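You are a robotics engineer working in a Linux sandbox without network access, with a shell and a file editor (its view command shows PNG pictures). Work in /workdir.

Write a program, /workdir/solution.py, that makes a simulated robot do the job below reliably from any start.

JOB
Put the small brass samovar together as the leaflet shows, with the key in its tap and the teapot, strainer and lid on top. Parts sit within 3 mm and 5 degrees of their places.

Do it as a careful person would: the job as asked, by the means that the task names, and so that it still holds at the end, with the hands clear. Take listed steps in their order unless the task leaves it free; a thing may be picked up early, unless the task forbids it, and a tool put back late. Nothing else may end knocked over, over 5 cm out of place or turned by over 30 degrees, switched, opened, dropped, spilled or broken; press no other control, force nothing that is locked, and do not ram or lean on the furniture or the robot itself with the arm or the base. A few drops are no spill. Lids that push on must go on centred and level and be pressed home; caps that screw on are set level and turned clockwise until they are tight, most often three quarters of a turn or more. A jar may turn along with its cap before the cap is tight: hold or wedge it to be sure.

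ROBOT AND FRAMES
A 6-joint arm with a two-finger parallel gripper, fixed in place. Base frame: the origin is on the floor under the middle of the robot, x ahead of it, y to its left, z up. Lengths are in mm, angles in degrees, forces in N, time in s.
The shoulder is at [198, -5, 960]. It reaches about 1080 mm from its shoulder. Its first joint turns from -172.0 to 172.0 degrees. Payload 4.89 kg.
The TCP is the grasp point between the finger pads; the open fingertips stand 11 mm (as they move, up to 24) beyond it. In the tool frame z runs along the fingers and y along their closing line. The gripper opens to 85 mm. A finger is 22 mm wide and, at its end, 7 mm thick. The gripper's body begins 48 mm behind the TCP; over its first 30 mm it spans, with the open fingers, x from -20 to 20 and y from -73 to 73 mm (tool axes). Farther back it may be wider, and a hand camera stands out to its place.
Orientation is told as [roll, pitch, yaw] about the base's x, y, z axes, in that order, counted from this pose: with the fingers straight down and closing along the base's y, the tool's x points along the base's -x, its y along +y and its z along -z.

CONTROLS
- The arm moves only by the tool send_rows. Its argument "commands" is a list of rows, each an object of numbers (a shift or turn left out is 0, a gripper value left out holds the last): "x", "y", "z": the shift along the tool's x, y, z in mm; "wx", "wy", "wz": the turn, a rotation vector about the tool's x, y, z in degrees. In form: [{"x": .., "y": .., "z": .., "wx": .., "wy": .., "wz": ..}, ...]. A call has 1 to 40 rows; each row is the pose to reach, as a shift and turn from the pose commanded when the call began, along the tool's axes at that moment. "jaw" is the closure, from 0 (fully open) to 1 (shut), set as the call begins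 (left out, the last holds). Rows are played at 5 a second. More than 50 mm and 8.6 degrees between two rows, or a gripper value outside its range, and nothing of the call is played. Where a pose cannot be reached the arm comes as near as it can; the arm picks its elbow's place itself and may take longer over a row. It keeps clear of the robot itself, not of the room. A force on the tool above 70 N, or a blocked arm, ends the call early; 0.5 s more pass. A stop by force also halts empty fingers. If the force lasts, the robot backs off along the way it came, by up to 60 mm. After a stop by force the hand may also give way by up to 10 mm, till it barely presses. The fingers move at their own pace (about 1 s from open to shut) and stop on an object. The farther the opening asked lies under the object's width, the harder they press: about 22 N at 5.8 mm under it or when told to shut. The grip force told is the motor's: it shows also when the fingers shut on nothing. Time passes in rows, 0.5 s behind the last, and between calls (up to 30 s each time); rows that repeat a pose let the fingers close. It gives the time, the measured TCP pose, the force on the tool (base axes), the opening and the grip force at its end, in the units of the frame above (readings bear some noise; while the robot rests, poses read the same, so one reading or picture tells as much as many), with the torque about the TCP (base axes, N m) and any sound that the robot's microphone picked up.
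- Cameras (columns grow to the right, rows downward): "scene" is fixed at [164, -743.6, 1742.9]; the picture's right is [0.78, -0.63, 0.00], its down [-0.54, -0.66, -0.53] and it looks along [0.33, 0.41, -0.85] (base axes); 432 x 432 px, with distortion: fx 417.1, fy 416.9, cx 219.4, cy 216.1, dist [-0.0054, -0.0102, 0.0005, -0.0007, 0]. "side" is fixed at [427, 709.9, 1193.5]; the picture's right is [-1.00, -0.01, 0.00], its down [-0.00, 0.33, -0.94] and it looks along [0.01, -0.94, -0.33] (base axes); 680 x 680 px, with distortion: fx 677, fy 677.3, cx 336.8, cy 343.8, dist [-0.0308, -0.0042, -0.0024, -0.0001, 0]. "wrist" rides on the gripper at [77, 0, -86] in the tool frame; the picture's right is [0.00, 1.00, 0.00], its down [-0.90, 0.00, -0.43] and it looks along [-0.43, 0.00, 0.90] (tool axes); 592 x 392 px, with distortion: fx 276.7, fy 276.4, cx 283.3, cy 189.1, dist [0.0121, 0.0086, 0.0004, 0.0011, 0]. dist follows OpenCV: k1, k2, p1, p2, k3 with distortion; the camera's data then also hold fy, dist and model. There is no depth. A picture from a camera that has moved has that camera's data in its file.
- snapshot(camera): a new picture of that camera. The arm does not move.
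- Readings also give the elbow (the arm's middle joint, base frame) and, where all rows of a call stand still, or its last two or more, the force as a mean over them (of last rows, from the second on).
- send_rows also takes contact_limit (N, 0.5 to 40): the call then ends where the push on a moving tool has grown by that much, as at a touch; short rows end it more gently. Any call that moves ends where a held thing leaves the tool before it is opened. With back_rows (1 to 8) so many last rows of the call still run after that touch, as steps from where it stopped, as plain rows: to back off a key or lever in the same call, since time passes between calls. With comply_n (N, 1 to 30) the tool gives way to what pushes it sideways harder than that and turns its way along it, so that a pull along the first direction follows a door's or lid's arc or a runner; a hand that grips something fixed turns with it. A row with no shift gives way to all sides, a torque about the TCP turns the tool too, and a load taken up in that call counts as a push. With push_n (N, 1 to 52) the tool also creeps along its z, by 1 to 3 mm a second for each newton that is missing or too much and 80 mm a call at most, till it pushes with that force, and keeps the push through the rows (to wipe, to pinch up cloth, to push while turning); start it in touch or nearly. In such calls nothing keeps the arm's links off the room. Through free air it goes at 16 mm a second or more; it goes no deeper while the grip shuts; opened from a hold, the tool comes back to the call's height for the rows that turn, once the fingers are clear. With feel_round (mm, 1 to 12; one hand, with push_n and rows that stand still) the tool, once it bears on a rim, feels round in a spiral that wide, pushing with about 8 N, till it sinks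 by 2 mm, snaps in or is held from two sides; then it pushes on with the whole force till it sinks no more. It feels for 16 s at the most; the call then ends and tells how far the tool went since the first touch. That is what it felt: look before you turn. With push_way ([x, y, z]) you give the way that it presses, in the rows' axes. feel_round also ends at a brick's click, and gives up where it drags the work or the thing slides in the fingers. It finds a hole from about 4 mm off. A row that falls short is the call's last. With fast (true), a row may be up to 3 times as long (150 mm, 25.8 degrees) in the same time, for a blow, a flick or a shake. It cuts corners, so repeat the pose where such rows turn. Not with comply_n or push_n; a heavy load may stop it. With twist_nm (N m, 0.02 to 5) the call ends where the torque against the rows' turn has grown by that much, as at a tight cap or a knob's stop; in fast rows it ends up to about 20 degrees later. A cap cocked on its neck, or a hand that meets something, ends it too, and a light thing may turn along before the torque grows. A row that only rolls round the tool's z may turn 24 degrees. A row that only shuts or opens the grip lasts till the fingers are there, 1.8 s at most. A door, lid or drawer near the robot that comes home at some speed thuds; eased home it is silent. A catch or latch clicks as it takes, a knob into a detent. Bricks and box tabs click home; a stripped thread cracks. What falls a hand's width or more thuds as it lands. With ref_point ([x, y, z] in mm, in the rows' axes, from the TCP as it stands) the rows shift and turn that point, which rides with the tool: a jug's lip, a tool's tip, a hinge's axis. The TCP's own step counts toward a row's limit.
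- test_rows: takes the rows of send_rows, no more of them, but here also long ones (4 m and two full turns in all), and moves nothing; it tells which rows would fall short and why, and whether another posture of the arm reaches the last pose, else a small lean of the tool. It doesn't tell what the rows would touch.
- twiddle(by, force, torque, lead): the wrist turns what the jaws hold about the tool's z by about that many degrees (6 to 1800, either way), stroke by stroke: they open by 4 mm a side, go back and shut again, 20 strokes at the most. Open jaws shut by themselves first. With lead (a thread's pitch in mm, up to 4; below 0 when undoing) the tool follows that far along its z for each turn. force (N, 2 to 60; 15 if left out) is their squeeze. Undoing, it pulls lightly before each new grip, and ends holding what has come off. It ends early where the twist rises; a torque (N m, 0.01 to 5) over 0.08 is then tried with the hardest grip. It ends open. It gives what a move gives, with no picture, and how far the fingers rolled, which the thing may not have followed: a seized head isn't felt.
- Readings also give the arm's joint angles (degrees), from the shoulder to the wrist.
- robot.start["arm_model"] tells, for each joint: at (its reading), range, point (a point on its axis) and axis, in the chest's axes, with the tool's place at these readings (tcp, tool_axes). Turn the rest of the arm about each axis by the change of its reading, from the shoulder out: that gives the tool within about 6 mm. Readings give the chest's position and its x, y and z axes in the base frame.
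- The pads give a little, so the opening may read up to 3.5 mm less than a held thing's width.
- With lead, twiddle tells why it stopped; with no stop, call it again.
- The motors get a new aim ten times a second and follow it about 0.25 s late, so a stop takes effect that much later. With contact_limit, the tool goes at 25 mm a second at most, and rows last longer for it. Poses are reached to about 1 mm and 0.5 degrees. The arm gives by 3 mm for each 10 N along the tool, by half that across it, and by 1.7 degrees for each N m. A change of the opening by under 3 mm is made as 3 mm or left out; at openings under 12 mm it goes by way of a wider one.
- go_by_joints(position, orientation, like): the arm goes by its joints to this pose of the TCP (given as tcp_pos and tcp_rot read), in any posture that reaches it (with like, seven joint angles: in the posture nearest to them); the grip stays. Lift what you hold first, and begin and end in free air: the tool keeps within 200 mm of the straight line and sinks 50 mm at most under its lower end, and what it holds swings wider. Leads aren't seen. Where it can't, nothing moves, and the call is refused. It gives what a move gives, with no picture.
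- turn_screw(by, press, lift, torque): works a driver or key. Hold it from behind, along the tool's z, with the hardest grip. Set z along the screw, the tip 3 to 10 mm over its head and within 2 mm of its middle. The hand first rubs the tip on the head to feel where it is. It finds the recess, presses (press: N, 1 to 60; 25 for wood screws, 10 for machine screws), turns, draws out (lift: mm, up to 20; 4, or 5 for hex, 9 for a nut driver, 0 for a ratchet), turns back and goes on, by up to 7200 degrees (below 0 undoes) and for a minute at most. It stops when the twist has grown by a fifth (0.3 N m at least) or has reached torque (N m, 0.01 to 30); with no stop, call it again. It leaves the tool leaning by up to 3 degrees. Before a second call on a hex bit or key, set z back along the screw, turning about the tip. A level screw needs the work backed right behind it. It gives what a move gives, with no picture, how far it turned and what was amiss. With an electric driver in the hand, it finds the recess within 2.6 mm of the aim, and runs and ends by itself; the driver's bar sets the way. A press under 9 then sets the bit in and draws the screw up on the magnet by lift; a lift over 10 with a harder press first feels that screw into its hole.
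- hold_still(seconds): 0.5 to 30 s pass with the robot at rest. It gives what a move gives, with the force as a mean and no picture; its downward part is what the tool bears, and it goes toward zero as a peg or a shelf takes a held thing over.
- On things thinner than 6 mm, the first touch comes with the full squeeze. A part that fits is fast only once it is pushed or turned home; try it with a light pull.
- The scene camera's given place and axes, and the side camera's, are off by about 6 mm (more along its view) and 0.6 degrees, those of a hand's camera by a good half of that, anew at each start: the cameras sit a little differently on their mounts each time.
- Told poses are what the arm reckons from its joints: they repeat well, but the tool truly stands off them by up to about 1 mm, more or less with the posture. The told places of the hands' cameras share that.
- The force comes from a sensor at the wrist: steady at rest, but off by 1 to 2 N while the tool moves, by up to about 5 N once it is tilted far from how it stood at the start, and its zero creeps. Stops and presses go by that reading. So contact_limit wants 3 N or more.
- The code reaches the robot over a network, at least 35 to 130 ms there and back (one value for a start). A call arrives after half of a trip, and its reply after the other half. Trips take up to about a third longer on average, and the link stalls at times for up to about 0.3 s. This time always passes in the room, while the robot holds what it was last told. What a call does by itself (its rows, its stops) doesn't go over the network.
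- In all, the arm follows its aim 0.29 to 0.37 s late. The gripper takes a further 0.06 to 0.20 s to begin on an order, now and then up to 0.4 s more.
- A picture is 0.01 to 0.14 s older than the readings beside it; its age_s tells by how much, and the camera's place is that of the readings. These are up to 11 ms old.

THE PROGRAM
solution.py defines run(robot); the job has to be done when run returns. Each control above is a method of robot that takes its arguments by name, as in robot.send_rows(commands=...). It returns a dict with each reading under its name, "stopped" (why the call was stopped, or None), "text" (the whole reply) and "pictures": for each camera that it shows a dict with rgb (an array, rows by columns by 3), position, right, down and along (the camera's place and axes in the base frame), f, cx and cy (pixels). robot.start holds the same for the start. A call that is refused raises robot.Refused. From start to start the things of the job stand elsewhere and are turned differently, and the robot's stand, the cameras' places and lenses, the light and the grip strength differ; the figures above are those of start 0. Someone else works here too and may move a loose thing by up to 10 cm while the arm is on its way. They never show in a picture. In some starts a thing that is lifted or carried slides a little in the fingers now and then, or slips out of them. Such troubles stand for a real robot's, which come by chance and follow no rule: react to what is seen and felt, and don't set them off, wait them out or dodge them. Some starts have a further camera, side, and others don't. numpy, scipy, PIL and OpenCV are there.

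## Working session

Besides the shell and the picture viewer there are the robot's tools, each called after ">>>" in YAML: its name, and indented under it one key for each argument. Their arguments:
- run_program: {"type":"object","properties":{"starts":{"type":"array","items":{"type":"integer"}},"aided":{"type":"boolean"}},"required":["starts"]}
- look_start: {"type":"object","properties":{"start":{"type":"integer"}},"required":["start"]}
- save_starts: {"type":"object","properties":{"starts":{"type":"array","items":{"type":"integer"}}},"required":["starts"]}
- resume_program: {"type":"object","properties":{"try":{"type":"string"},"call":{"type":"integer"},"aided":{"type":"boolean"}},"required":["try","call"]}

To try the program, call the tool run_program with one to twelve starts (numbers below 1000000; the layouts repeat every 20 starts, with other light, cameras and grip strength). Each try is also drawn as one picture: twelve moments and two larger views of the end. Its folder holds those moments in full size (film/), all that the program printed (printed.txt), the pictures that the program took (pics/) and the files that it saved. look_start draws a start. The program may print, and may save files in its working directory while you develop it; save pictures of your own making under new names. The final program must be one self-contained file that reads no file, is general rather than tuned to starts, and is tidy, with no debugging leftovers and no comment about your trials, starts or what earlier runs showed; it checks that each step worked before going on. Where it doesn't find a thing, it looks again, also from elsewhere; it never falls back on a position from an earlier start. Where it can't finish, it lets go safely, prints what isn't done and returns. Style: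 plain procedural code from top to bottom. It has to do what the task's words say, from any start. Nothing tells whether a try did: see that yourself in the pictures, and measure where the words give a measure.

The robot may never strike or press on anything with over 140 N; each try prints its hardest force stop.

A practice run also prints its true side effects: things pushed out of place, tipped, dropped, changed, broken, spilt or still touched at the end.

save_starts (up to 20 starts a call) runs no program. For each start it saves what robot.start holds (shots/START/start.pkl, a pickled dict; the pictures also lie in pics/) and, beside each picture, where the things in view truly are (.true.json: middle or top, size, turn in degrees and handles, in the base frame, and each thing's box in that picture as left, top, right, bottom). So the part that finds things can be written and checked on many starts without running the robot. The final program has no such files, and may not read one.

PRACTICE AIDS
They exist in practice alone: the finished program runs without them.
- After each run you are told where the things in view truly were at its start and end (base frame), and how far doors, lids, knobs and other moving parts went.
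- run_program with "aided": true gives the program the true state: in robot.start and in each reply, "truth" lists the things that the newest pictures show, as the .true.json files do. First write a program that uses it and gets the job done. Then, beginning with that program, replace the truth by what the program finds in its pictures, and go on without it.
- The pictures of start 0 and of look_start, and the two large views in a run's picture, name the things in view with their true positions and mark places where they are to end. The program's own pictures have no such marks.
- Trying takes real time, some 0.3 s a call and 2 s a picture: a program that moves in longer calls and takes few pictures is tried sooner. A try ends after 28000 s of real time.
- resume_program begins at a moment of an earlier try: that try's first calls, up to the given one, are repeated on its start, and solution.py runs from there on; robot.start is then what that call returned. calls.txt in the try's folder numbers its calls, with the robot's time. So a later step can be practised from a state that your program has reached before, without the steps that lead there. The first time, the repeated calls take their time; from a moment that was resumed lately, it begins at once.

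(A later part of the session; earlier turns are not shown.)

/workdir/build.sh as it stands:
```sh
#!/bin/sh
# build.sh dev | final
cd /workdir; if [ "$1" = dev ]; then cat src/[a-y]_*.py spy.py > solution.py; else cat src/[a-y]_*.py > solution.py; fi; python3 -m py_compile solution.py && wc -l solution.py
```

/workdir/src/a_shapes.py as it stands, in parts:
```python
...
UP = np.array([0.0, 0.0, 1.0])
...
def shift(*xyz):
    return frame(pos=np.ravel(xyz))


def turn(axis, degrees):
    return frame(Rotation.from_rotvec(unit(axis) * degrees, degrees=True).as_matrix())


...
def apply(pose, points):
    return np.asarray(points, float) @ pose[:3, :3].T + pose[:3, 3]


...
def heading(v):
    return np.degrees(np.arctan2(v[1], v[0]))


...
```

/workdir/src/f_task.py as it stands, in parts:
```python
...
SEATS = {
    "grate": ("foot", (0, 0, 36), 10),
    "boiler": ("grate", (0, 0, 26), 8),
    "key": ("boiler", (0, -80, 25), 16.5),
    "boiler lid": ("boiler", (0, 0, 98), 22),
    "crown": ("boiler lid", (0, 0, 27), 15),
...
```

```bash
cd /workdir; cat src/e_look.py src/f_task.py
```

```text
# ---------------------------------------------------------------- looking

SURVEY = [(500, 250), (500, -40), (500, -330), (500, -620), (770, -620), (770, -330), (770, -40), (770, 250)]
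ROLLS = np.arange(-150, 151, 25)


def survey(s, roll=0):
    """Pictures of the whole table, taken from above the height of the leaflet."""
    spots = SURVEY if s["tool"][1, 3] > -200 else [SURVEY[k] for k in (3, 2, 1, 0, 7, 6, 5, 4)]
    move(s, within_reach(s, shift(0, 0, max(0, s["table"] + 325 - s["tool"][2, 3])) @ s["tool"]))
    return [look_from(s, viewpoint(s, np.array([x, y, s["table"]]), 455, [roll])) for x, y in spots]


def matched(name, matches):
    return matches.min() > (0.33 if name == "key" else 0.42)


def close_views(s, name, pose):
    """Two close pictures of a part, from different sides."""
    shape = SHAPES[name]
    target, distance = apply(pose, 0.75 * shape["height"] * UP), 135 + 0.75 * shape["radius"]
    roll, views = arm_posture(s["tool"], s["shoulder"])[1], []

    def shows(tool):
        view = dict(s["view"], tool=tool, opening=85)
        counts = [len(visible_edges(view, s["mount"], name, pose, known)[0]) for known in (others(s, name), [])]
        return counts[0] > (0.3 if name in s["seated"] else 0.7) * counts[1]

    for apart in (0, 100):
        rolls = sorted(ROLLS, key=lambda r: abs(abs(r - roll) - apart) + 0.1 * abs(r))
        views.append(look_from(s, viewpoint(s, target, distance, rolls, suits=shows)))
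        roll = arm_posture(s["tool"], s["shoulder"])[1]
    return [clues(s, view, []) for view in views]


def candidates(s, name):
    """Poses that a loose part may have: the last known, then what wider and wider looks show."""
    if name in s["poses"]:
        yield s["poses"][name]
        spot = np.r_[s["poses"][name][:2, 3], s["table"]]
        views = [look_from(s, viewpoint(s, spot, 400, rolls)) for rolls in ((-50, -25, -75), (50, 25, 75))]
        yield from [pose for score, pose in detect(s, views, name)[:2] if score > 0.06]
    for roll in (0, 60):
        yield from [pose for score, pose in detect(s, survey(s, roll), name)[:3] if score > 0.05]


def locate(s, name):
    """Finds a loose part and measures its pose from close by. Returns the pictures."""
    for pose in candidates(s, name):
        s["poses"][name] = pose
        for _ in range(2):
            views = close_views(s, name, pose)
            pose, matches = settle(s, views, name, pose, 14)
            if matched(name, matches):
                s["poses"][name] = pose
                return views
            if matches.max() < 0.42:
                break
    raise GiveUp(f"the {name} was not found")


def calibrate(s):
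    """Finds how the camera truly sits on the hand, from pictures of the foot taken from all sides."""
    reaches = (18, 10, 7, 5, 4, 3, 2, 2, 1.5, 1.5)
    for pose in candidates(s, "foot"):
        s["poses"]["foot"], views = pose, []
        for roll, lean in ((0, 0), (-115, 0), (115, 0), (0, 28), (0, -22)):
            tool = viewpoint(s, apply(pose, 30 * UP), 195, [roll, 0.8 * roll], lean)
            views.append(look_from(s, tool))
            if not fit_pose(views[-1:], s["mount"], "foot", pose, (15, 2), others(s, "foot"), reaches)[1][0] > 0.4:
                break
        else:
            pose, matches, mount = fit_pose(views, s["mount"], "foot", pose, (15, 15, 5, 0.3, 0.3, 0.3),
                                            others(s, "foot"), reaches, free_mount=True)
            if matched("foot", matches):
                s["poses"]["foot"] = pose
                s.update(mount=mount, table=pose[2, 3])
                return


def take_stock(s):
    """Finds all things on the table, and calibrates the camera on the way."""
    views = survey(s)
    s["cloth"] = cloth_colour(s, views)
    s["cloth outline"] = cloth_outline(s, views)
    score, pose = detect_leaflet(s, views)
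    if score > 0.06:
        s["poses"]["leaflet"] = pose
    for name in ("boiler", "foot"):
        s["poses"].update({name: pose for score, pose in detect(s, views, name)[:1] if score > 0.1})
    calibrate(s)
    if s["mount"] is TOLD_MOUNT:
        raise GiveUp("the foot was not found")
    foot = s["poses"].pop("foot")
    for name in ("boiler", "foot", "boiler lid", "teapot", "crown", "grate", "strainer", "teapot lid", "holder", "key"):
        least = 0.05 if name == "key" else 0.17
        s["poses"].update({name: pose for score, pose in detect(s, views, name)[:1] if score > least})
    s["poses"]["foot"] = foot


# ---------------------------------------------------------------- the job

# In the leaflet's order: the part below, the seat on it, and how deep the part sinks in or over it.
SEATS = {
    "grate": ("foot", (0, 0, 36), 10),
    "boiler": ("grate", (0, 0, 26), 8),
    "key": ("boiler", (0, -80, 25), 16.5),
    "boiler lid": ("boiler", (0, 0, 98), 22),
    "crown": ("boiler lid", (0, 0, 27), 15),
    "teapot": ("crown", (0, 0, 27), 9),
    "strainer": ("teapot", (0, 0, 30), 34),
    "teapot lid": ("strainer", (0, 0, 29), 7),
}

# Where a part is gripped: width, height of the hold, heights for the fingertips (deepest first),
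# closing directions in the part's frame, and the most that the hand may lean.
ALL_ROUND = range(0, 180, 15)
GRIPS = {
    "grate": (56, 22, (9, 13), ALL_ROUND, 30),
    "boiler": (35, 128, (109,), ALL_ROUND, 10),
    "key": (30, 32.5, (14, 19, 24.5), (0,), 20),
    "boiler lid": (48.5, 26, (21.5,), (90, 75, 105, 60, 120), 10),
    "crown": (59, 34, (14, 21), ALL_ROUND, 30),
    "teapot": (48, 62, (55.5,), (90, 75, 105, 60, 120), 15),
    "strainer": (49, 35, (26.5,), ALL_ROUND, 25),
    "teapot lid": (14, 26, (17,), ALL_ROUND, 40),
}


def seat_of(s, name):
    """Where a part belongs: level, on the part below, and turned like the boiler."""
    below, place, _ = SEATS[name]
    return shift(apply(s["poses"][below], place)) @ turn(UP, heading(s["poses"]["boiler"][:3, 0]))


def seat_choices(s, name):
    seat = seat_of(s, name)
    if name == "boiler":
        return [shift(seat[:3, 3]) @ turn(UP, s["tap heading"] + 90)]
    return spun(seat, range(0, 360, PERIOD.get(name, 20)))


def grip_frame(name, closing, lean, tips):
    """The tool's pose in the part's frame."""
    width, height = GRIPS[name][:2]
    depth = (height - tips - 11 * np.sin(np.radians(abs(lean)))) / np.cos(np.radians(lean))
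    return (shift(height * UP) @ turn(UP, closing - 90) @ turn((0, 1, 0), 180 + lean)
            @ shift(0, 0, max(depth, 3) - tip_reach(width)))


def room(s, tree, tools, opening):
    """The least gap that the hand has in any of the poses; none where one is out of reach."""
    if not all(reachable(s, tool) for tool in tools):
        return -np.inf
    return min(clearance(s, tree, tool, opening) for tool in tools)


def tightness(gap):
    return np.inf if gap < 1.5 else 4 * max(0, 9 - gap) + 0.3 * max(0, 25 - gap)


def best_placing(s, tree, name, seats, grip):
    """Of the seats, the one that suits a hand with this grip best, as (cost, seat)."""
    def cost(seat):
        tool = seat @ grip
        gap = room(s, tree, [tool, shift(0, 0, SEATS[name][2] + 30) @ tool], GRIPS[name][0] + 9)
        return tightness(gap) + 0.03 * abs(arm_posture(tool, s["shoulder"])[1])

    return min(((cost(seat), seat) for seat in seats), key=lambda choice: choice[0])


def approach(name, grip):
    """How far the hand stands back from a grip for its fingertips to clear the part."""
    width, height = GRIPS[name][:2]
    return SHAPES[name]["height"] - apply(grip, tip_reach(width) * UP)[2] + 18


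def plan_grip(s, name, seats):
    """The best grip that suits both the part where it is and one of the seats. Returns grip and opening."""
    width, _, depths, closings, most = GRIPS[name]
    pose, tree, placings, best = s["poses"][name], obstacles(s, [name]), {}, (np.inf,)
    choices = [(abs(lean) + 12 * depths.index(tips) + 2 * closings.index(closing) * (closings is not ALL_ROUND),
                closing + half, lean, tips) for closing in closings for half in (0, 180)
               for lean in range(-most, most + 1, 5) for tips in depths]
    for cost, *choice in sorted(choices):
        grip = grip_frame(name, *choice)
        tool = pose @ grip
        cost += 0.03 * abs(arm_posture(tool, s["shoulder"])[1]) + 25 * abs(tool[2, 1])
        if cost >= best[0]:
            continue
        way = [tool @ shift(0, 0, -back) for back in np.linspace(0, approach(name, grip), 3)]
        pick, opening = min((tightness(room(s, tree, way, width + more)) + 14 - more, width + more) for more in (14, 8))
        key = tuple(choice if name in PERIOD else choice[1:])
        if cost + pick < best[0]:
            if key not in placings:
                placings[key] = best_placing(s, tree, name, seats, grip)[0]
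            best = min(best, (cost + pick + placings[key], grip, opening), key=lambda plan: plan[0])
    if best[0] == np.inf:
        raise GiveUp(f"the hand has no room to take the {name}")
    return best[1:]


def choose_tap_heading(s):
    """Points the tap where the key can be put in and the boiler is least in the way."""
    tree, seat = obstacles(s, ["boiler", "grate"]), seat_of(s, "boiler")[:3, 3]
    loose = [pose[:2, 3] for name, pose in s["poses"].items() if name in SEATS and name not in ("grate", "boiler")]
    toward_robot = heading(s["shoulder"] - seat)

    def cost(tap):
        boiler = shift(seat) @ turn(UP, tap + 90)
        cloud = apply(boiler, SHAPES["boiler"]["cloud"])
        hand = boiler @ shift(SEATS["key"][1]) @ turn(UP, -90) @ turn((1, 0, 0), 180) @ shift(0, 0, -37)
        crowding = sum(max(0, 85 - np.linalg.norm(cloud[:, :2] - spot, axis=1).min()) for spot in loose)
        return (tightness(tree.query(cloud)[0].min() - 3) + tightness(room(s, tree, spun(hand, (-14, 14)), 50))
                + crowding + 0.05 * abs(wrap(tap - toward_robot)))

    s["tap heading"] = min(range(0, 360, 10), key=cost)


def holds(s, name):
    return -6 < s["opening"] - GRIPS[name][0] < 3


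def check_in_hand(s, name):
    """Looks how the held part sits in the fingers. Returns the picture, or None if the part is gone."""
    view = snapshot(s)
    if not holds(s, name):
        return None
    held = s["held"][1]
    about = frame(held[:3, :3].T, GRIPS[name][1] * UP)
    poses = [s["tool"] @ shift(0, 0, slide) @ held for slide in (0, 3, 6)]
    pose, matches = best_fit([view], s["mount"], name, poses, (0.3, 0.1, 2, 0.3, 1, 1), about=about)
    if matches[0] > 0.3:
        s["held"] = name, inverse(s["tool"]) @ pose
    return view


def pick(s, name, views, seats):
    """Takes a part whose pose was just measured, and lifts it. Returns whether it is in the hand."""
    grip, opening = plan_grip(s, name, seats)
    back = shift(0, 0, -approach(name, grip))
    if travel(s, s["poses"][name] @ grip @ back, opening):
        return False
    views = views + [snapshot(s)]
    pose, matches = best_fit(views, s["mount"], name, [s["poses"][name]], (1, 1), others=others(s, name))
    if not matched(name, matches):
        return False
    s["poses"][name] = pose
    move_exactly(s, pose @ grip @ back)
    blocked = move(s, pose @ grip, pace=5, rest=1, contact_limit=5)
    if not blocked:
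        set_jaws(s, 0)
    if blocked or not holds(s, name):
        set_jaws(s, opening)
        move(s, s["tool"] @ back, pace=10)
        return False
    centred = inverse(s["tool"]) @ pose
    centred[1, 3] = inverse(grip)[1, 3]
    s["held"] = name, centred
    del s["poses"][name]
    move(s, shift(0, 0, 22 + SEATS[name][2] * (name in s["seated"])) @ s["tool"], pace=8)
    s["seated"].discard(name)
    return check_in_hand(s, name) is not None


def check_below(s, name, view):
    """Measures the part that is to carry the held one once more. Returns False if it has moved."""
    below = SEATS[name][0]
    known = others(s, below) + [(name, s["tool"] @ s["held"][1])]
    pose, matches, _ = fit_pose([view], s["mount"], below, s["poses"][below], (0.5, 0.5, 0.05, 0.05, 0.05, 0.2), known)
    if matches[0] > 0.4:
        s["poses"][below] = pose
    return not matches[0] < 0.3


def lower(s, tool, depth):
    """Lowers the held part into its seat, feeling for a rim on the way. Returns how far it stays short."""
    free = np.array(s["reply"]["wrist_force"])
    move(s, shift(0, 0, depth + 3) @ tool, pace=4, contact_limit=4)
    for height in (depth - 1.5, max(depth - 5, 3), 0):
        for _ in range(3):
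            stopped = move(s, shift(0, 0, height) @ tool, pace=1 if s["tool"][2, 3] - tool[2, 3] < height + 8 else 2,
                           rest=3, contact_limit=3)
            push = np.array(s["reply"]["wrist_force"]) - free
            if push[2] > 1.5 or not stopped:
                break
        if push[2] > 1.5 or np.linalg.norm(push) > 4:
            break
    return s["tool"][2, 3] - tool[2, 3]


def release(s, name):
    grip = inverse(s["held"][1])
    set_jaws(s, GRIPS[name][0] + 9)
    s["poses"][name], s["held"] = s["tool"] @ s["held"][1], None
    move(s, s["tool"] @ shift(0, 0, -approach(name, grip)), pace=8)


def put_on(s, name):
    """Carries the held part to the samovar and sets it on its seat. Returns whether it was let go there."""
    depth, tree = SEATS[name][2], obstacles(s)
    cost, seat = best_placing(s, tree, name, seat_choices(s, name), inverse(s["held"][1]))
    if cost == np.inf:
        raise GiveUp(f"the hand has no room to set the {name} on")
    turned = inverse(seat_of(s, name)) @ seat

    def seated_tool():
        return shift(0, 0, 0.8 if name == "key" else 0.3) @ seat_of(s, name) @ turned @ inverse(s["held"][1])

    for miss in ((0, 0), (0, 0), (1.3, 0), (-1.3, 0), (0, 1.3), (0, -1.3)):
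        above = shift(0, 0, depth + 30) @ seated_tool()
        aside = [shift(-f * (SHAPES[name]["radius"] * 0.6 + 20) * unit(above[:3, 0] * [1, 1, 0])) @ above
                 for f in (1, 0.5, -1)]
        aside = [tool for tool in aside if reachable(s, tool)
                 and clearance(s, tree, tool, s["opening"], held_points(s)) > 12]
        travel(s, (aside + [above])[0])
        view = check_in_hand(s, name)
        if view is None:
            return False
        if not check_below(s, name, view):
            raise GiveUp("the samovar has moved")
        move(s, shift(0, 0, depth + 30) @ seated_tool(), shift(0, 0, depth + 8) @ seated_tool(), pace=15, spin=4)
        if check_in_hand(s, name) is None:
            return False
        tool = shift(*miss, 0) @ seated_tool()
        move_exactly(s, shift(0, 0, depth + 8) @ tool)
        if lower(s, tool, depth) < (9 if name == "strainer" else 2.5):
            release(s, name)
            s["seated"].add(name)
            return True
        move(s, shift(0, 0, depth + 30) @ tool, pace=6)
    raise GiveUp(f"the {name} does not go into its seat")


def seat_error(s, name):
    """How far a part is off its seat: mm sideways, mm in height, degrees of lean and of turn."""
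    seat, pose = seat_of(s, name), s["poses"][name]
    yaw = wrap(heading(pose[:3, 0]) - heading(seat[:3, 0]), PERIOD[name]) if name in PERIOD else 0
    offset = apply(pose, SEATS[name][2] / 2 * UP) - apply(seat, SEATS[name][2] / 2 * UP)
    return np.hypot(*offset[:2]), abs(offset[2]), angle(pose[:3, 2], UP), abs(yaw)


def inspect(s, name):
    """Measures a part on the samovar, and the one below. Returns the pictures, or None if it isn't there."""
    views, below = close_views(s, name, s["poses"][name]), SEATS[name][0]
    seat = shift(seat_of(s, name)[:3, 3]) @ turn(UP, heading(s["poses"][name][:3, 0]))
    pose, matches = refine(s, views, name, [seat, s["poses"][name], shift(0, 0, 4) @ seat], (2, 3))
    if not matched(name, matches):
        return None
    s["poses"][name] = pose
    for lower_part in {below, "boiler"} & (s["seated"] | {"foot"}) - {name}:
        pose, matches = best_fit(views, s["mount"], lower_part, [s["poses"][lower_part]], (0.3, 0.3, 0.05, 0.05, 0.05, 0.5),
                                 others=others(s, lower_part))
        if matches.min() > 0.45:
            s["poses"][lower_part] = pose
    return views


def add_part(s, name):
    """Puts one part on the samovar, and checks that it sits."""
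    views = None
    for _ in range(6):
        views = views or locate(s, name)
        if name == "boiler":
            choose_tap_heading(s)
        if not (pick(s, name, views, seat_choices(s, name)) and put_on(s, name)):
            if s["held"]:
                s["poses"][name], s["held"] = s["tool"] @ s["held"][1], None
            views = None
            continue
        views = inspect(s, name)
        if views is None:
            s["seated"].discard(name)
        elif np.all(np.less(seat_error(s, name), (2.5, 2, 3.5, 3.5))):
            return
    raise GiveUp(f"the {name} could not be seated")


def run(robot):
    start = robot.start
    s = dict(robot=robot, offset=np.zeros(3), mount=TOLD_MOUNT, table=740.0, held=None, poses={}, seated=set(),
             shoulder=np.add(start["arm_model"]["point"][0], start["chest position"]))
    note(s, start)
    to_do = list(SEATS)
    try:
        take_stock(s)
        while to_do:
            add_part(s, to_do[0])
            to_do.pop(0)
        print("The samovar is put together.")
    except (GiveUp, robot.Refused) as trouble:
        print(f"Stopped: {trouble}. Not put on: {', '.join(to_do)}.")
    move(s, within_reach(s, shift(0, 0, 60) @ s["tool"]))
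```

>>> run_program:
  starts: [17,4,61]
  aided: true

```text
start 17: the program ran to its end; ended at 143 s after 70 calls; force stops 0; side effects: sv boiler is still touched; picture: runs/012_start17/film.png
truly, at the start (base frame, mm): samovar foot middle [520.0, -252.0, 763.0], turned -100.0 degrees; fire grate middle [379.0, -540.0, 766.0], turned -75.0 degrees; samovar boiler middle [579.0, 21.0, 819.0], turned 99.0 degrees; tap key middle [372.0, -117.0, 765.0], turned -42.0 degrees; boiler lid middle [553.0, -531.0, 768.0], turned 107.0 degrees; teapot crown middle [403.0, 66.0, 767.0], turned -174.0 degrees; small rose teapot middle [416.0, -683.0, 781.0], turned -92.0 degrees; tea strainer middle [499.0, -728.0, 767.0], turned -92.0 degrees; small rose teapot lid middle [549.0, -649.0, 765.0], turned 171.0 degrees; blue felt board middle [524.0, -24.0, 755.0], turned -93.0 degrees; samovar leaflet middle [827.0, -230.0, 873.0], turned -78.0 degrees
truly, at the end (base frame, mm): samovar foot middle [520.0, -252.0, 763.0], turned -100.0 degrees; fire grate middle [520.0, -252.0, 793.0], turned -34.0 degrees; samovar boiler middle [579.0, 21.0, 841.0], turned 99.0 degrees; tap key middle [372.0, -117.0, 765.0], turned -42.0 degrees; boiler lid middle [553.0, -531.0, 768.0], turned 107.0 degrees; teapot crown middle [403.0, 66.0, 767.0], turned -174.0 degrees; small rose teapot middle [416.0, -683.0, 781.0], turned -92.0 degrees; tea strainer middle [499.0, -728.0, 767.0], turned -92.0 degrees; small rose teapot lid middle [549.0, -649.0, 765.0], turned 171.0 degrees; blue felt board middle [524.0, -24.0, 755.0], turned -93.0 degrees; samovar leaflet middle [827.0, -230.0, 873.0], turned -78.0 degrees
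ion.py", line 1244, in run
    try: _run(_Spy(robot))
         ~~~~^^^^^^^^^^^^^
  File "solution.py", line 1185, in run
    add_part(s, to_do[0])
    ~~~~~~~~^^^^^^^^^^^^^
  File "solution.py", line 1163, in add_part
    if not (pick(s, name, views, seat_choices(s, name)) and put_on(s, name)):
                                                            ~~~~~~^^^^^^^^^
  File "solution.py", line 1099, in put_on
    cost, seat = best_placing(s, tree, name, seat_choices(s, name), inverse(s["held"][1]))
                                             ~~~~~~~~~~~~^^^^^^^^^
  File "solution.py", line 934, in seat_choices
    seat = seat_of(s, name)
  File "solution.py", line 930, in seat_of
    return shift(apply(s["poses"][below], place)) @ turn(UP, heading(s["poses"]["boiler"][:3, 0]))
                                                                     ~~~~~~~~~~^^^^^^^^^^
KeyError: 'boiler'

start 4: the program ran to its end; ended at 145 s after 72 calls; force stops 0; side effects: sv boiler is still touched; picture: runs/012_start4/film.png
truly, at the start (base frame, mm): samovar foot middle [566.0, -251.0, 763.0], turned 22.0 degrees; fire grate middle [470.0, -477.0, 766.0], turned -98.0 degrees; samovar boiler middle [631.0, 49.0, 819.0], turned -78.0 degrees; tap key middle [573.0, -133.0, 765.0], turned 78.0 degrees; boiler lid middle [628.0, -461.0, 768.0], turned 117.0 degrees; teapot crown middle [485.0, 34.0, 767.0], turned 18.0 degrees; small rose teapot middle [524.0, -617.0, 781.0], turned -90.0 degrees; tea strainer middle [611.0, -690.0, 767.0], turned -132.0 degrees; small rose teapot lid middle [704.0, -678.0, 765.0], turned -147.0 degrees
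truly, at the end (base frame, mm): samovar foot middle [566.0, -251.0, 763.0], turned 22.0 degrees; fire grate middle [566.0, -251.0, 793.0], turned -75.0 degrees; samovar boiler middle [631.0, 50.0, 841.0], turned -78.0 degrees; tap key middle [573.0, -133.0, 765.0], turned 78.0 degrees; boiler lid middle [628.0, -461.0, 768.0], turned 117.0 degrees; teapot crown middle [485.0, 34.0, 767.0], turned 18.0 degrees; small rose teapot middle [525.0, -617.0, 781.0], turned -90.0 degrees; tea strainer middle [611.0, -690.0, 767.0], turned -132.0 degrees; small rose teapot lid middle [704.0, -678.0, 765.0], turned -147.0 degrees; blue felt board middle [608.0, 19.0, 755.0], turned -78.0 degrees
ion.py", line 1244, in run
    try: _run(_Spy(robot))
         ~~~~^^^^^^^^^^^^^
  File "solution.py", line 1185, in run
    add_part(s, to_do[0])
    ~~~~~~~~^^^^^^^^^^^^^
  File "solution.py", line 1163, in add_part
    if not (pick(s, name, views, seat_choices(s, name)) and put_on(s, name)):
                                                            ~~~~~~^^^^^^^^^
  File "solution.py", line 1099, in put_on
    cost, seat = best_placing(s, tree, name, seat_choices(s, name), inverse(s["held"][1]))
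                                             ~~~~~~~~~~~~^^^^^^^^^
  File "solution.py", line 934, in seat_choices
    seat = seat_of(s, name)
  File "solution.py", line 930, in seat_of
    return shift(apply(s["poses"][below], place)) @ turn(UP, heading(s["poses"]["boiler"][:3, 0]))
                                                                     ~~~~~~~~~~^^^^^^^^^^
KeyError: 'boiler'

start 61: the program ran to its end; ended at 142 s after 70 calls; force stops 0; side effects: sv boiler is still touched; picture: runs/012_start61/film.png
truly, at the start (base frame, mm): samovar foot middle [644.0, -333.0, 763.0], turned -10.0 degrees; fire grate middle [396.0, -456.0, 763.0], turned 111.0 degrees; samovar boiler middle [633.0, 91.0, 819.0], turned 49.0 degrees; tap key middle [447.0, 148.0, 765.0], turned -14.0 degrees; boiler lid middle [610.0, -490.0, 768.0], turned -90.0 degrees; teapot crown middle [560.0, -133.0, 763.0], turned 22.0 degrees; small rose teapot middle [446.0, -657.0, 781.0], turned 16.0 degrees; tea strainer middle [565.0, -635.0, 767.0], turned -90.0 degrees; small rose teapot lid middle [643.0, -588.0, 765.0], turned 89.0 degrees; grey felt board middle [550.0, -550.0, 744.0], turned -90.0 degrees
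truly, at the end (base frame, mm): samovar foot middle [644.0, -333.0, 763.0], turned -10.0 degrees; fire grate middle [644.0, -333.0, 793.0], turned 60.0 degrees; samovar boiler middle [633.0, 90.0, 841.0], turned 49.0 degrees; tap key middle [447.0, 148.0, 765.0], turned -14.0 degrees; boiler lid middle [610.0, -490.0, 768.0], turned -90.0 degrees; teapot crown middle [560.0, -133.0, 763.0], turned 22.0 degrees; small rose teapot middle [446.0, -657.0, 781.0], turned 16.0 degrees; tea strainer middle [565.0, -635.0, 767.0], turned -90.0 degrees; small rose teapot lid middle [643.0, -588.0, 765.0], turned 89.0 degrees; blue felt board middle [575.0, 15.0, 755.0], turned -103.0 degrees; samovar leaflet middle [867.0, -174.0, 873.0], turned -90.0 degrees; brass weight of 500 g middle [650.0, 500.0, 779.0], turned 90.0 degrees
ion.py", line 1244, in run
    try: _run(_Spy(robot))
         ~~~~^^^^^^^^^^^^^
  File "solution.py", line 1185, in run
    add_part(s, to_do[0])
    ~~~~~~~~^^^^^^^^^^^^^
  File "solution.py", line 1163, in add_part
    if not (pick(s, name, views, seat_choices(s, name)) and put_on(s, name)):
                                                            ~~~~~~^^^^^^^^^
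  File "solution.py", line 1099, in put_on
    cost, seat = best_placing(s, tree, name, seat_choices(s, name), inverse(s["held"][1]))
                                             ~~~~~~~~~~~~^^^^^^^^^
  File "solution.py", line 934, in seat_choices
    seat = seat_of(s, name)
  File "solution.py", line 930, in seat_of
    return shift(apply(s["poses"][below], place)) @ turn(UP, heading(s["poses"]["boiler"][:3, 0]))
                                                                     ~~~~~~~~~~^^^^^^^^^^
KeyError: 'boiler'
```

```bash
cd /workdir; for s in 17 4 61; do echo == $s; grep -v '^ \|Trace' runs/012_start$s/log.txt | cut -c1-220; done
```

```text
== 17
[17 p7 19s] survey 
[28 p12 49s] take_stock table 740.4 mount [-1.8 -0.3  6.9  0.3 -0.1  0.4] missing []
[32 p14 84s] locate grate [0.66 0.68] err[0.5 0.7 0.8] tilt 0.2/0 dyaw 0.0
[32 p14 84s] plan_grip lean 0 closing 15 tcp z 29.0 open 70
[39 p16 96s] check_in_hand w 56.0 [0.67] change [ 0.1 -0.  -0.6  0.1  0.1  0. ] err[0.5 0.9 1. ] tilt 0.3/0 dyaw 0.0
[41 p17 100s] check_in_hand w 56.0 [0.69] change [ 0.1 -0.  -0.   0.1 -0.3 -0. ] err[0.4 0.6 1.5] tilt 0.4/0 dyaw 0.0
[43 p18 102s] check_in_hand w 56.0 [0.68] change [ 0.1 -0.  -0.1  0.   0.4  0. ] err[-0.4  0.7  1.7] tilt 0.5/1 dyaw 0.0
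[50 p18 113s]    STOP stopped in row 7: the force on the tool changed by as much as was asked; the commanded pose now lies on the row's line, as far along as the tool got  [-0.5, 0.7, -0.5]
[51 p18 115s] lower short 0.8 force [-0.5  0.   0.7]
[57 p20 123s] inspect grate [0.73 0.76] seat [0.6 0.7 0.4 0. ] err[0.2 1.  1.1] tilt 0.4/0 dyaw -0.0
[61 p22 129s] locate boiler [0.69 0.68] err[-1.1  0.3  0.7] tilt 0.1/0 dyaw -0.5
[61 p22 129s] plan_grip lean 0 closing -75 tcp z 132.3 open 49
[70 p24 143s] check_in_hand w 35.6 [0.52] change [ 0.  -0.1 -0.6  0.3  0.2  0.1] err[-1.1  1.2  0.7] tilt 0.4/0 dyaw -0.6
KeyError: 'boiler'

== 4
[17 p7 19s] survey 
[28 p12 48s] take_stock table 740.0 mount [-0.4 -0.9 -2.8 -0.1  0.1 -0. ] missing []
[32 p14 83s] locate grate [0.66 0.7 ] err[-0.  -0.8  0.6] tilt 0.4/0 dyaw 0.0
[32 p14 83s] plan_grip lean 0 closing 30 tcp z 29.0 open 70
[41 p16 97s] check_in_hand w 55.7 [0.65] change [ 0.   0.1 -0.2 -0.1 -0.2 -0. ] err[-0.1 -0.7  1.2] tilt 0.6/0 dyaw -0.0
[43 p17 101s] check_in_hand w 55.7 [0.64] change [ 0.   0.   0.  -0.1 -0.  -0. ] err[-0.4  0.5  0.8] tilt 0.4/1 dyaw -0.0
[45 p18 103s] check_in_hand w 55.7 [0.62] change [ 0.1 -0.  -0.1 -0.   0.3 -0. ] err[-0.4 -0.4  0.8] tilt 0.6/1 dyaw 0.0
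[52 p18 115s]    STOP stopped in row 8: the force on the tool changed by as much as was asked; the commanded pose now lies on the row's line, as far along as the tool got  [-0.1, 0.6, 0.2]
[53 p18 116s] lower short 0.6 force [ 0.2 -0.1  1. ]
[59 p20 125s] inspect grate [0.69 0.72] seat [0.5 0.6 0.4 0. ] err[ 0.  -0.2  0.6] tilt 0.4/0 dyaw -0.0
[63 p22 131s] locate boiler [0.69 0.64] err[ 1.3  0.4 -0.2] tilt 0.1/0 dyaw -0.2
[63 p22 131s] plan_grip lean 0 closing 165 tcp z 132.3 open 49
[72 p24 145s] check_in_hand w 35.6 [0.53] change [-0.  -0.  -0.2  0.1 -0.  -0.3] err[ 1.2 -0.2  0.2] tilt 0.3/0 dyaw 0.0
KeyError: 'boiler'

== 61
[17 p7 19s] survey 
[28 p12 48s] take_stock table 740.1 mount [-4.  -2.2 -0.4 -0.2  0.2 -0.2] missing []
[32 p14 84s] locate grate [0.68 0.69] err[-0.4  0.6  0.4] tilt 13.7/13 dyaw -0.0
[32 p14 84s] plan_grip lean 0 closing 90 tcp z 29.0 open 70
[40 p16 95s] check_in_hand w 55.2 [0.68] change [ 0.2 -0.1 -0.2  0.  -0.4  0. ] err[-0.6  0.3  1.1] tilt 14.1/14 dyaw -0.0
[42 p17 99s] check_in_hand w 55.2 [0.69] change [ 0.3 -0.  -0.2  0.  -0.   0. ] err[-0.9  1.2  1.3] tilt 0.4/1 dyaw 0.0
[44 p18 101s] check_in_hand w 55.2 [0.71] change [ 0.1 -0.  -0.1  0.   0.1  0. ] err[-0.5  1.4  0.8] tilt 0.4/1 dyaw -0.0
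[51 p18 114s]    STOP stopped in row 8: the force on the tool changed by as much as was asked; the commanded pose now lies on the row's line, as far along as the tool got  [-0.4, -0.5, 0.2]
[51 p18 114s] lower short 1.0 force [-1.  -0.2  1.7]
[57 p20 122s] inspect grate [0.74 0.66] seat [0.3 0.2 0.3 0. ] err[-0.3  0.2  0.3] tilt 0.3/0 dyaw -0.0
[61 p22 129s] locate boiler [0.69 0.67] err[-0.8  1.2 -0.1] tilt 0.2/0 dyaw 0.4
[61 p22 129s] plan_grip lean 0 closing 45 tcp z 132.3 open 49
[70 p24 142s] check_in_hand w 36.0 [0.54] change [ 0.4  0.  -0.2  0.  -0.3 -0.1] err[-0.9  2.1  0.1] tilt 0.2/0 dyaw 0.5
KeyError: 'boiler'
```

```bash
cd /workdir; python3 - <<'E'
p='src/f_task.py'; t=open(p).read()
t=t.replace('''    below, place, _ = SEATS[name]
    return shift(apply(s["poses"][below], place)) @ turn(UP, heading(s["poses"]["boiler"][:3, 0]))
''','''    below, place, _ = SEATS[name]
    yaw = heading(s["poses"]["boiler"][:3, 0]) if "boiler" in s["seated"] else 0
    return shift(apply(s["poses"][below], place)) @ turn(UP, yaw)
''')
open(p,'w').write(t)
E
./build.sh dev
```

```text
1250 solution.py
```

>>> run_program:
  starts: [17,4,61]
  aided: true

```text
start 17: the program ran to its end; ended at 462 s after 270 calls; force stops 0; side effects: none; picture: runs/013_start17/film.png
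truly, at the start (base frame, mm): samovar foot middle [520.0, -252.0, 763.0], turned -100.0 degrees; fire grate middle [379.0, -540.0, 766.0], turned -75.0 degrees; samovar boiler middle [579.0, 21.0, 819.0], turned 99.0 degrees; tap key middle [372.0, -117.0, 765.0], turned -42.0 degrees; boiler lid middle [553.0, -531.0, 768.0], turned 107.0 degrees; teapot crown middle [403.0, 66.0, 767.0], turned -174.0 degrees; small rose teapot middle [416.0, -683.0, 781.0], turned -92.0 degrees; tea strainer middle [499.0, -728.0, 767.0], turned -92.0 degrees; small rose teapot lid middle [549.0, -649.0, 765.0], turned 171.0 degrees; blue felt board middle [524.0, -24.0, 755.0], turned -93.0 degrees; samovar leaflet middle [827.0, -230.0, 873.0], turned -78.0 degrees
truly, at the end (base frame, mm): samovar foot middle [520.0, -252.0, 763.0], turned -100.0 degrees; fire grate middle [520.0, -252.0, 793.0], turned -35.0 degrees; samovar boiler middle [498.0, -238.0, 872.0], turned -120.0 degrees; tap key middle [452.0, -212.0, 852.0], turned 61.0 degrees; boiler lid middle [521.0, -252.0, 919.0], turned 60.0 degrees; teapot crown middle [521.0, -251.0, 945.0], turned 125.0 degrees; small rose teapot middle [523.0, -249.0, 986.0], turned -121.0 degrees; tea strainer middle [522.0, -251.0, 1002.0], turned -89.0 degrees; small rose teapot lid middle [522.0, -251.0, 1029.0], turned -172.0 degrees; samovar leaflet middle [827.0, -230.0, 873.0], turned -78.0 degrees
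The samovar is put together.

start 4: the program ran to its end; ended at 184 s after 92 calls; force stops 0; side effects: none; picture: runs/013_start4/film.png
truly, at the start (base frame, mm): samovar foot middle [566.0, -251.0, 763.0], turned 22.0 degrees; fire grate middle [470.0, -477.0, 766.0], turned -98.0 degrees; samovar boiler middle [631.0, 49.0, 819.0], turned -78.0 degrees; tap key middle [573.0, -133.0, 765.0], turned 78.0 degrees; boiler lid middle [628.0, -461.0, 768.0], turned 117.0 degrees; teapot crown middle [485.0, 34.0, 767.0], turned 18.0 degrees; small rose teapot middle [524.0, -617.0, 781.0], turned -90.0 degrees; tea strainer middle [611.0, -690.0, 767.0], turned -132.0 degrees; small rose teapot lid middle [704.0, -678.0, 765.0], turned -147.0 degrees
truly, at the end (base frame, mm): samovar foot middle [566.0, -251.0, 763.0], turned 22.0 degrees; fire grate middle [566.0, -251.0, 793.0], turned -78.0 degrees; samovar boiler middle [550.0, -231.0, 872.0], turned -139.0 degrees; tap key middle [573.0, -133.0, 765.0], turned 78.0 degrees; boiler lid middle [628.0, -461.0, 768.0], turned 117.0 degrees; teapot crown middle [485.0, 34.0, 767.0], turned 18.0 degrees; small rose teapot middle [524.0, -617.0, 781.0], turned -90.0 degrees; tea strainer middle [611.0, -690.0, 767.0], turned -132.0 degrees; small rose teapot lid middle [704.0, -678.0, 765.0], turned -147.0 degrees; blue felt board middle [608.0, 19.0, 755.0], turned -78.0 degrees; samovar leaflet middle [918.0, -358.0, 873.0], turned -91.0 degrees
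Stopped: the hand has no room to take the key. Not put on: key, boiler lid, crown, teapot, strainer, teapot lid.

start 61: the program ran to its end; ended at 266 s after 137 calls; force stops 0; side effects: none; picture: runs/013_start61/film.png
truly, at the start (base frame, mm): samovar foot middle [644.0, -333.0, 763.0], turned -10.0 degrees; fire grate middle [396.0, -456.0, 763.0], turned 111.0 degrees; samovar boiler middle [633.0, 91.0, 819.0], turned 49.0 degrees; tap key middle [447.0, 148.0, 765.0], turned -14.0 degrees; boiler lid middle [610.0, -490.0, 768.0], turned -90.0 degrees; teapot crown middle [560.0, -133.0, 763.0], turned 22.0 degrees; small rose teapot middle [446.0, -657.0, 781.0], turned 16.0 degrees; tea strainer middle [565.0, -635.0, 767.0], turned -90.0 degrees; small rose teapot lid middle [643.0, -588.0, 765.0], turned 89.0 degrees; grey felt board middle [550.0, -550.0, 744.0], turned -90.0 degrees
truly, at the end (base frame, mm): samovar foot middle [644.0, -333.0, 763.0], turned -10.0 degrees; fire grate middle [644.0, -334.0, 793.0], turned 72.0 degrees; samovar boiler middle [627.0, -313.0, 872.0], turned -140.0 degrees; tap key middle [593.0, -273.0, 852.0], turned -141.0 degrees; boiler lid middle [644.0, -334.0, 930.0], turned -158.0 degrees; teapot crown middle [560.0, -133.0, 763.0], turned 22.0 degrees; small rose teapot middle [446.0, -657.0, 781.0], turned 16.0 degrees; tea strainer middle [565.0, -635.0, 767.0], turned -90.0 degrees; small rose teapot lid middle [643.0, -588.0, 765.0], turned 89.0 degrees; samovar leaflet middle [867.0, -174.0, 873.0], turned -90.0 degrees; grey felt board middle [550.0, -550.0, 744.0], turned -90.0 degrees
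Stopped: the hand has no room to take the boiler lid. Not put on: boiler lid, crown, teapot, strainer, teapot lid.
```

```bash
cd /workdir; sed -i 's/_log(.   STOP.,q\[.stopped.\],/_log("   STOP",str(q["stopped"])[:48],/' spy.py; for s in 17 4 61; do echo == $s; cut -c1-150 runs/013_start$s/log.txt | sed 's/STOP stopped in row/STOP/; s/: the force on the tool changed.*//' | tail -n +12; done
```

```text
== 17
[71 p24 146s] check_in_hand w 36.0 [0.55] change [ 0.3  0.  -0.3 -0.2  0.3  0.1] err[-0.8  0.9  0.5] tilt 0.3/0 dyaw -0.7
[73 p25 151s] check_in_hand w 36.0 [0.51] change [-0.   0.  -0.  -0.1 -0.  -0. ] err[1.  0.4 1.4] tilt 0.1/0 dyaw -0.9
[75 p26 154s] check_in_hand w 36.0 [0.52] change [ 0.   0.  -0.  -0.  -0.  -0.1] err[ 1.  -0.4  1.5] tilt 0.2/0 dyaw -0.8
[82 p26 166s] lower short -0.1 force [-0.1 -0.9  0.7]
[88 p28 174s] inspect boiler [0.68 0.69] seat [1.2 0.7 0.1 0. ] err[1.5 0.7 0.3] tilt 0.1/0 dyaw -0.3
[92 p30 182s] locate key [0.69 0.57] err[0.5 0.8 0.5] tilt 0.5/0 dyaw -0.6
[92 p30 182s] plan_grip lean 10 closing 180 tcp z 39.3 open 44
[102 p32 199s] check_in_hand w 29.6 [0.42] change [ 0.1  0.1  0.4 -0.1  0.6  0.7] err[0.2 1.2 1.1] tilt 0.8/1 dyaw -1.5
[104 p33 203s] check_in_hand w 29.6 [0.37] change [ 0.1  0.  -0.2 -0.   0.9  0.2] err[-0.2  0.7  0.8] tilt 1.0/1 dyaw -0.8
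[106 p34 205s] check_in_hand w 29.6 [0.35] change [ 0.1  0.  -0.   0.   0.6  0. ] err[-0.4  1.   1. ] tilt 0.6/2 dyaw -1.3
[113 p34 217s] lower short 0.4 force [-0.1 -0.5  0.3]
[119 p36 226s] inspect key [0.58 0.76] seat [0.5 1.  0.2 1.8] err[0.4 1.  1.3] tilt 0.2/0 dyaw 0.0
[123 p38 233s] locate boiler lid [0.77 0.78] err[-0.1  0.4  0.6] tilt 0.1/0 dyaw -0.5
[123 p38 233s] plan_grip lean 0 closing -90 tcp z 42.9 open 62.5
[130 p40 243s] check_in_hand w 48.0 [0.68] change [-0.1 -0.  -0.3  0.  -0.2  0. ] err[0.6 0.5 0.9] tilt 0.2/0 dyaw -0.7
[132 p41 248s] check_in_hand w 48.0 [0.7] change [-0. -0. -0. -0. -0. -0.] err[0.5 1.  1. ] tilt 0.2/0 dyaw -0.6
[134 p42 250s] check_in_hand w 48.0 [0.7] change [-0.  -0.   0.1 -0.  -0.   0. ] err[-0.1  1.2  0.6] tilt 0.2/0 dyaw -1.1
[141 p42 262s]    STOP 11
[142 p42 263s] lower short 0.1 force [-0.4  0.6  1.6]
[148 p44 271s] inspect boiler lid [0.73 0.69] seat [0.4 0.1 0.5 0.4] err[-0.2  1.1  0.3] tilt 0.5/0 dyaw -0.5
[152 p46 278s] locate crown [0.67 0.72] err[0.  0.6 0.2] tilt 0.5/0 dyaw -0.0
[152 p46 278s] plan_grip lean 0 closing 75 tcp z 33.3 open 73
[161 p48 292s] check_in_hand w 58.0 [0.62] change [ 0.1  0.  -0.9 -0.1  0.2 -0. ] err[0.3 0.5 1.2] tilt 0.2/0 dyaw 0.0
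[163 p49 297s] check_in_hand w 58.0 [0.63] change [ 0.1 -0.  -0.1 -0.  -0.3  0. ] err[0.3 0.8 1.5] tilt 0.1/0 dyaw 0.0
[165 p50 299s] check_in_hand w 58.0 [0.58] change [-0.1  0.   0.  -0.1 -0.1 -0. ] err[0.  0.8 1.2] tilt 0.3/1 dyaw 0.0
[172 p50 310s]    STOP 7
[173 p50 312s]    STOP 5
[174 p50 314s] lower short 1.2 force [-0.2 -0.1  2.9]
[180 p52 322s] inspect crown [0.77 0.76] seat [0.6 0.4 0.3 0. ] err[-0.   0.7  0.8] tilt 0.3/0 dyaw 0.0
[184 p54 329s] locate teapot [0.77 0.79] err[0.4 3.1 0.7] tilt 0.2/0 dyaw -1.2
[184 p54 329s] plan_grip lean 0 closing 90 tcp z 77.0 open 62
[193 p56 340s] check_in_hand w 47.6 [0.68] change [ 0.1 -0.  -0.4 -0.1 -0.3  0. ] err[0.4 2.7 1.3] tilt 0.2/0 dyaw -1.1
[195 p57 344s] check_in_hand w 47.6 [0.68] change [ 0.1 -0.  -0.3 -0.1 -0.2 -0.1] err[1.4 2.3 1.1] tilt 0.3/1 dyaw -1.0
[197 p58 347s] check_in_hand w 47.6 [0.68] change [ 0.  -0.  -0.1 -0.1 -0.1 -0.1] err[0.8 2.6 1.1] tilt 0.4/0 dyaw -1.0
[204 p58 358s] lower short 0.4 force [-0.3 -1.2  0.4]
[210 p60 366s] inspect teapot [0.76 0.75] seat [0.6 0.5 0.3 0.6] err[1.6 2.2 0.3] tilt 0.3/0 dyaw -0.7
[214 p62 374s] locate strainer [0.88 0.91] err[0.5 0.4 0.7] tilt 0.2/0 dyaw -0.0
[214 p62 374s] plan_grip lean 0 closing 15 tcp z 47.8 open 63
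[221 p64 385s] check_in_hand w 47.6 [0.73] change [-0.1  0.  -0.1 -0.  -0.2 -0. ] err[0.  0.6 0.7] tilt 0.1/0 dyaw -0.0
[223 p65 390s] check_in_hand w 47.6 [0.76] change [ 0.  -0.  -0.  -0.1 -0.  -0. ] err[-0.1  0.5  1.3] tilt 0.3/0 dyaw -0.0
[225 p66 392s] check_in_hand w 47.6 [0.77] change [ 0.1 -0.  -0.1 -0.  -0.2 -0. ] err[0.3 0.9 0.8] tilt 0.2/0 dyaw -0.0
[232 p66 405s]    STOP 14
[233 p66 406s]    STOP 4
[234 p66 407s]    STOP 3
[234 p66 407s] lower short 6.5 force [-1.  -0.2 -0.6]
[240 p68 415s] inspect strainer [0.72 0.8 ] seat [0.8 0.4 0.7 0. ] err[0.5 1.2 0.7] tilt 0.7/0 dyaw -0.0
[244 p70 423s] locate teapot lid [0.91 0.9 ] err[0.  0.6 0.7] tilt 0.1/0 dyaw 0.0
[244 p70 423s] plan_grip lean 0 closing 30 tcp z 41.5 open 28
[253 p72 435s] check_in_hand w 13.7 [0.88] change [-0.2 -0.1 -0.1  0.1 -0.2  0. ] err[-0.3  0.5  0.3] tilt 0.1/0 dyaw 0.0
[255 p73 439s] check_in_hand w 13.7 [0.8] change [-0.  -0.   0.   0.   0.1  0. ] err[0.5 0.7 0.6] tilt 0.3/0 dyaw 0.0
[257 p74 442s] check_in_hand w 13.7 [0.87] change [ 0.  -0.   0.  -0.  -0.3 -0. ] err[0.  0.4 0.1] tilt 0.7/0 dyaw -0.0
[263 p74 452s] lower short -0.3 force [ 0.4 -0.2 -0.5]
[269 p76 460s] inspect teapot lid [0.76 0.78] seat [0.2 0.1 0.2 0. ] err[0.3 1.  0.5] tilt 0.2/0 dyaw 0.0
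== 4
[63 p22 132s] plan_grip lean 0 closing 165 tcp z 132.3 open 49
[70 p24 144s] check_in_hand w 35.6 [0.52] change [-0.1 -0.  -0.3  0.  -0.  -0.3] err[1.  0.5 0.5] tilt 0.1/0 dyaw -0.1
[72 p25 148s] check_in_hand w 35.6 [0.51] change [ 0.  -0.   0.2 -0.1 -0.  -0. ] err[ 0.4 -1.1  0.1] tilt 0.3/0 dyaw 0.0
[74 p26 150s] check_in_hand w 35.6 [0.56] change [ 0.  -0.  -0.  -0.  -0.   0.2] err[ 0.8 -0.6  0.2] tilt 0.1/0 dyaw -0.2
[81 p26 162s] lower short 0.1 force [-0.4  1.   0.4]
[87 p28 171s] inspect boiler [0.68 0.68] seat [0.8 0.4 0.1 0. ] err[ 0.4 -1.4 -0. ] tilt 0.1/0 dyaw -0.9
[91 p30 181s] locate key [0.42 0.53] err[-0.5 -0.2  0.1] tilt 1.2/0 dyaw -1.0
== 61
[63 p22 132s] plan_grip lean 0 closing 180 tcp z 132.3 open 49
[72 p24 149s] check_in_hand w 36.0 [0.54] change [ 0.1 -0.  -0.6  0.2  0.2  0. ] err[-0.4  1.2  0.2] tilt 0.2/0 dyaw 0.3
[75 p25 157s] check_in_hand w 36.0 [0.52] change [ 0.2  0.   5.8 -0.1 -0.6  0.3] err[0.7 0.1 0.1] tilt 0.7/1 dyaw 0.5
[77 p26 160s] check_in_hand w 36.0 [0.52] change [ 0.  -0.   0.  -0.  -0.2 -0.1] err[ 0.5 -0.4 -0.2] tilt 0.1/0 dyaw 0.2
[84 p26 171s] lower short -0.2 force [ 0.5  0.3 -0.8]
[90 p28 180s] inspect boiler [0.69 0.69] seat [0.8 0.4 0.1 0. ] err[ 0.6 -0.1 -0.2] tilt 0.1/0 dyaw 0.0
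[94 p30 188s] locate key [0.59 0.56] err[-0.6  0.3  1.1] tilt 0.8/0 dyaw -0.1
[94 p30 188s] plan_grip lean 5 closing 0 tcp z 38.6 open 44
[101 p32 200s] check_in_hand w 29.5 [0.42] change [-0.1 -0.   2.2  0.1 -0.3 -0.3] err[-0.2  0.7 -1.2] tilt 0.5/1 dyaw 1.0
[103 p33 205s] check_in_hand w 29.5 [0.36] change [-0.  -0.  -0.   0.1 -0.1 -0.3] err[ 1.   0.6 -1.6] tilt 0.4/2 dyaw 1.2
[105 p34 207s] check_in_hand w 29.5 [0.37] change [ 0.  0. -0.  0.  0.  0.] err[ 0.5  0.3 -1. ] tilt 0.1/1 dyaw 1.3
[112 p34 219s]    STOP 8
[113 p34 220s]    STOP 4
[113 p34 220s] lower short 1.9 force [-0.2 -1.   1.6]
[119 p36 230s] inspect key [0.6  0.59] seat [0.4 1.2 0.3 0.1] err[0.1 0.9 0.9] tilt 0.3/0 dyaw 1.6
[123 p38 238s] locate boiler lid [0.74 0.79] err[0.2 0.8 0.4] tilt 0.1/0 dyaw 0.6
[123 p38 238s] plan_grip lean 0 closing 90 tcp z 42.9 open 62.5
[130 p40 251s] check_in_hand w 48.0 [0.75] change [ 0.1 -0.  -0.   0.  -0.3  0.2] err[0.3 0.7 0.5] tilt 0.4/0 dyaw 0.2
[131 p40 256s]    STOP 17: the held thing left the tool; the commanded pose is now the measured one  [0.5, 0.8, 0.4]
[132 p41 256s] check_in_hand LOST w 8.4
[136 p43 261s] locate boiler lid [0.78 0.73] err[   2.5    3.6 -165.9] tilt 20.3/14 dyaw 16.0
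```

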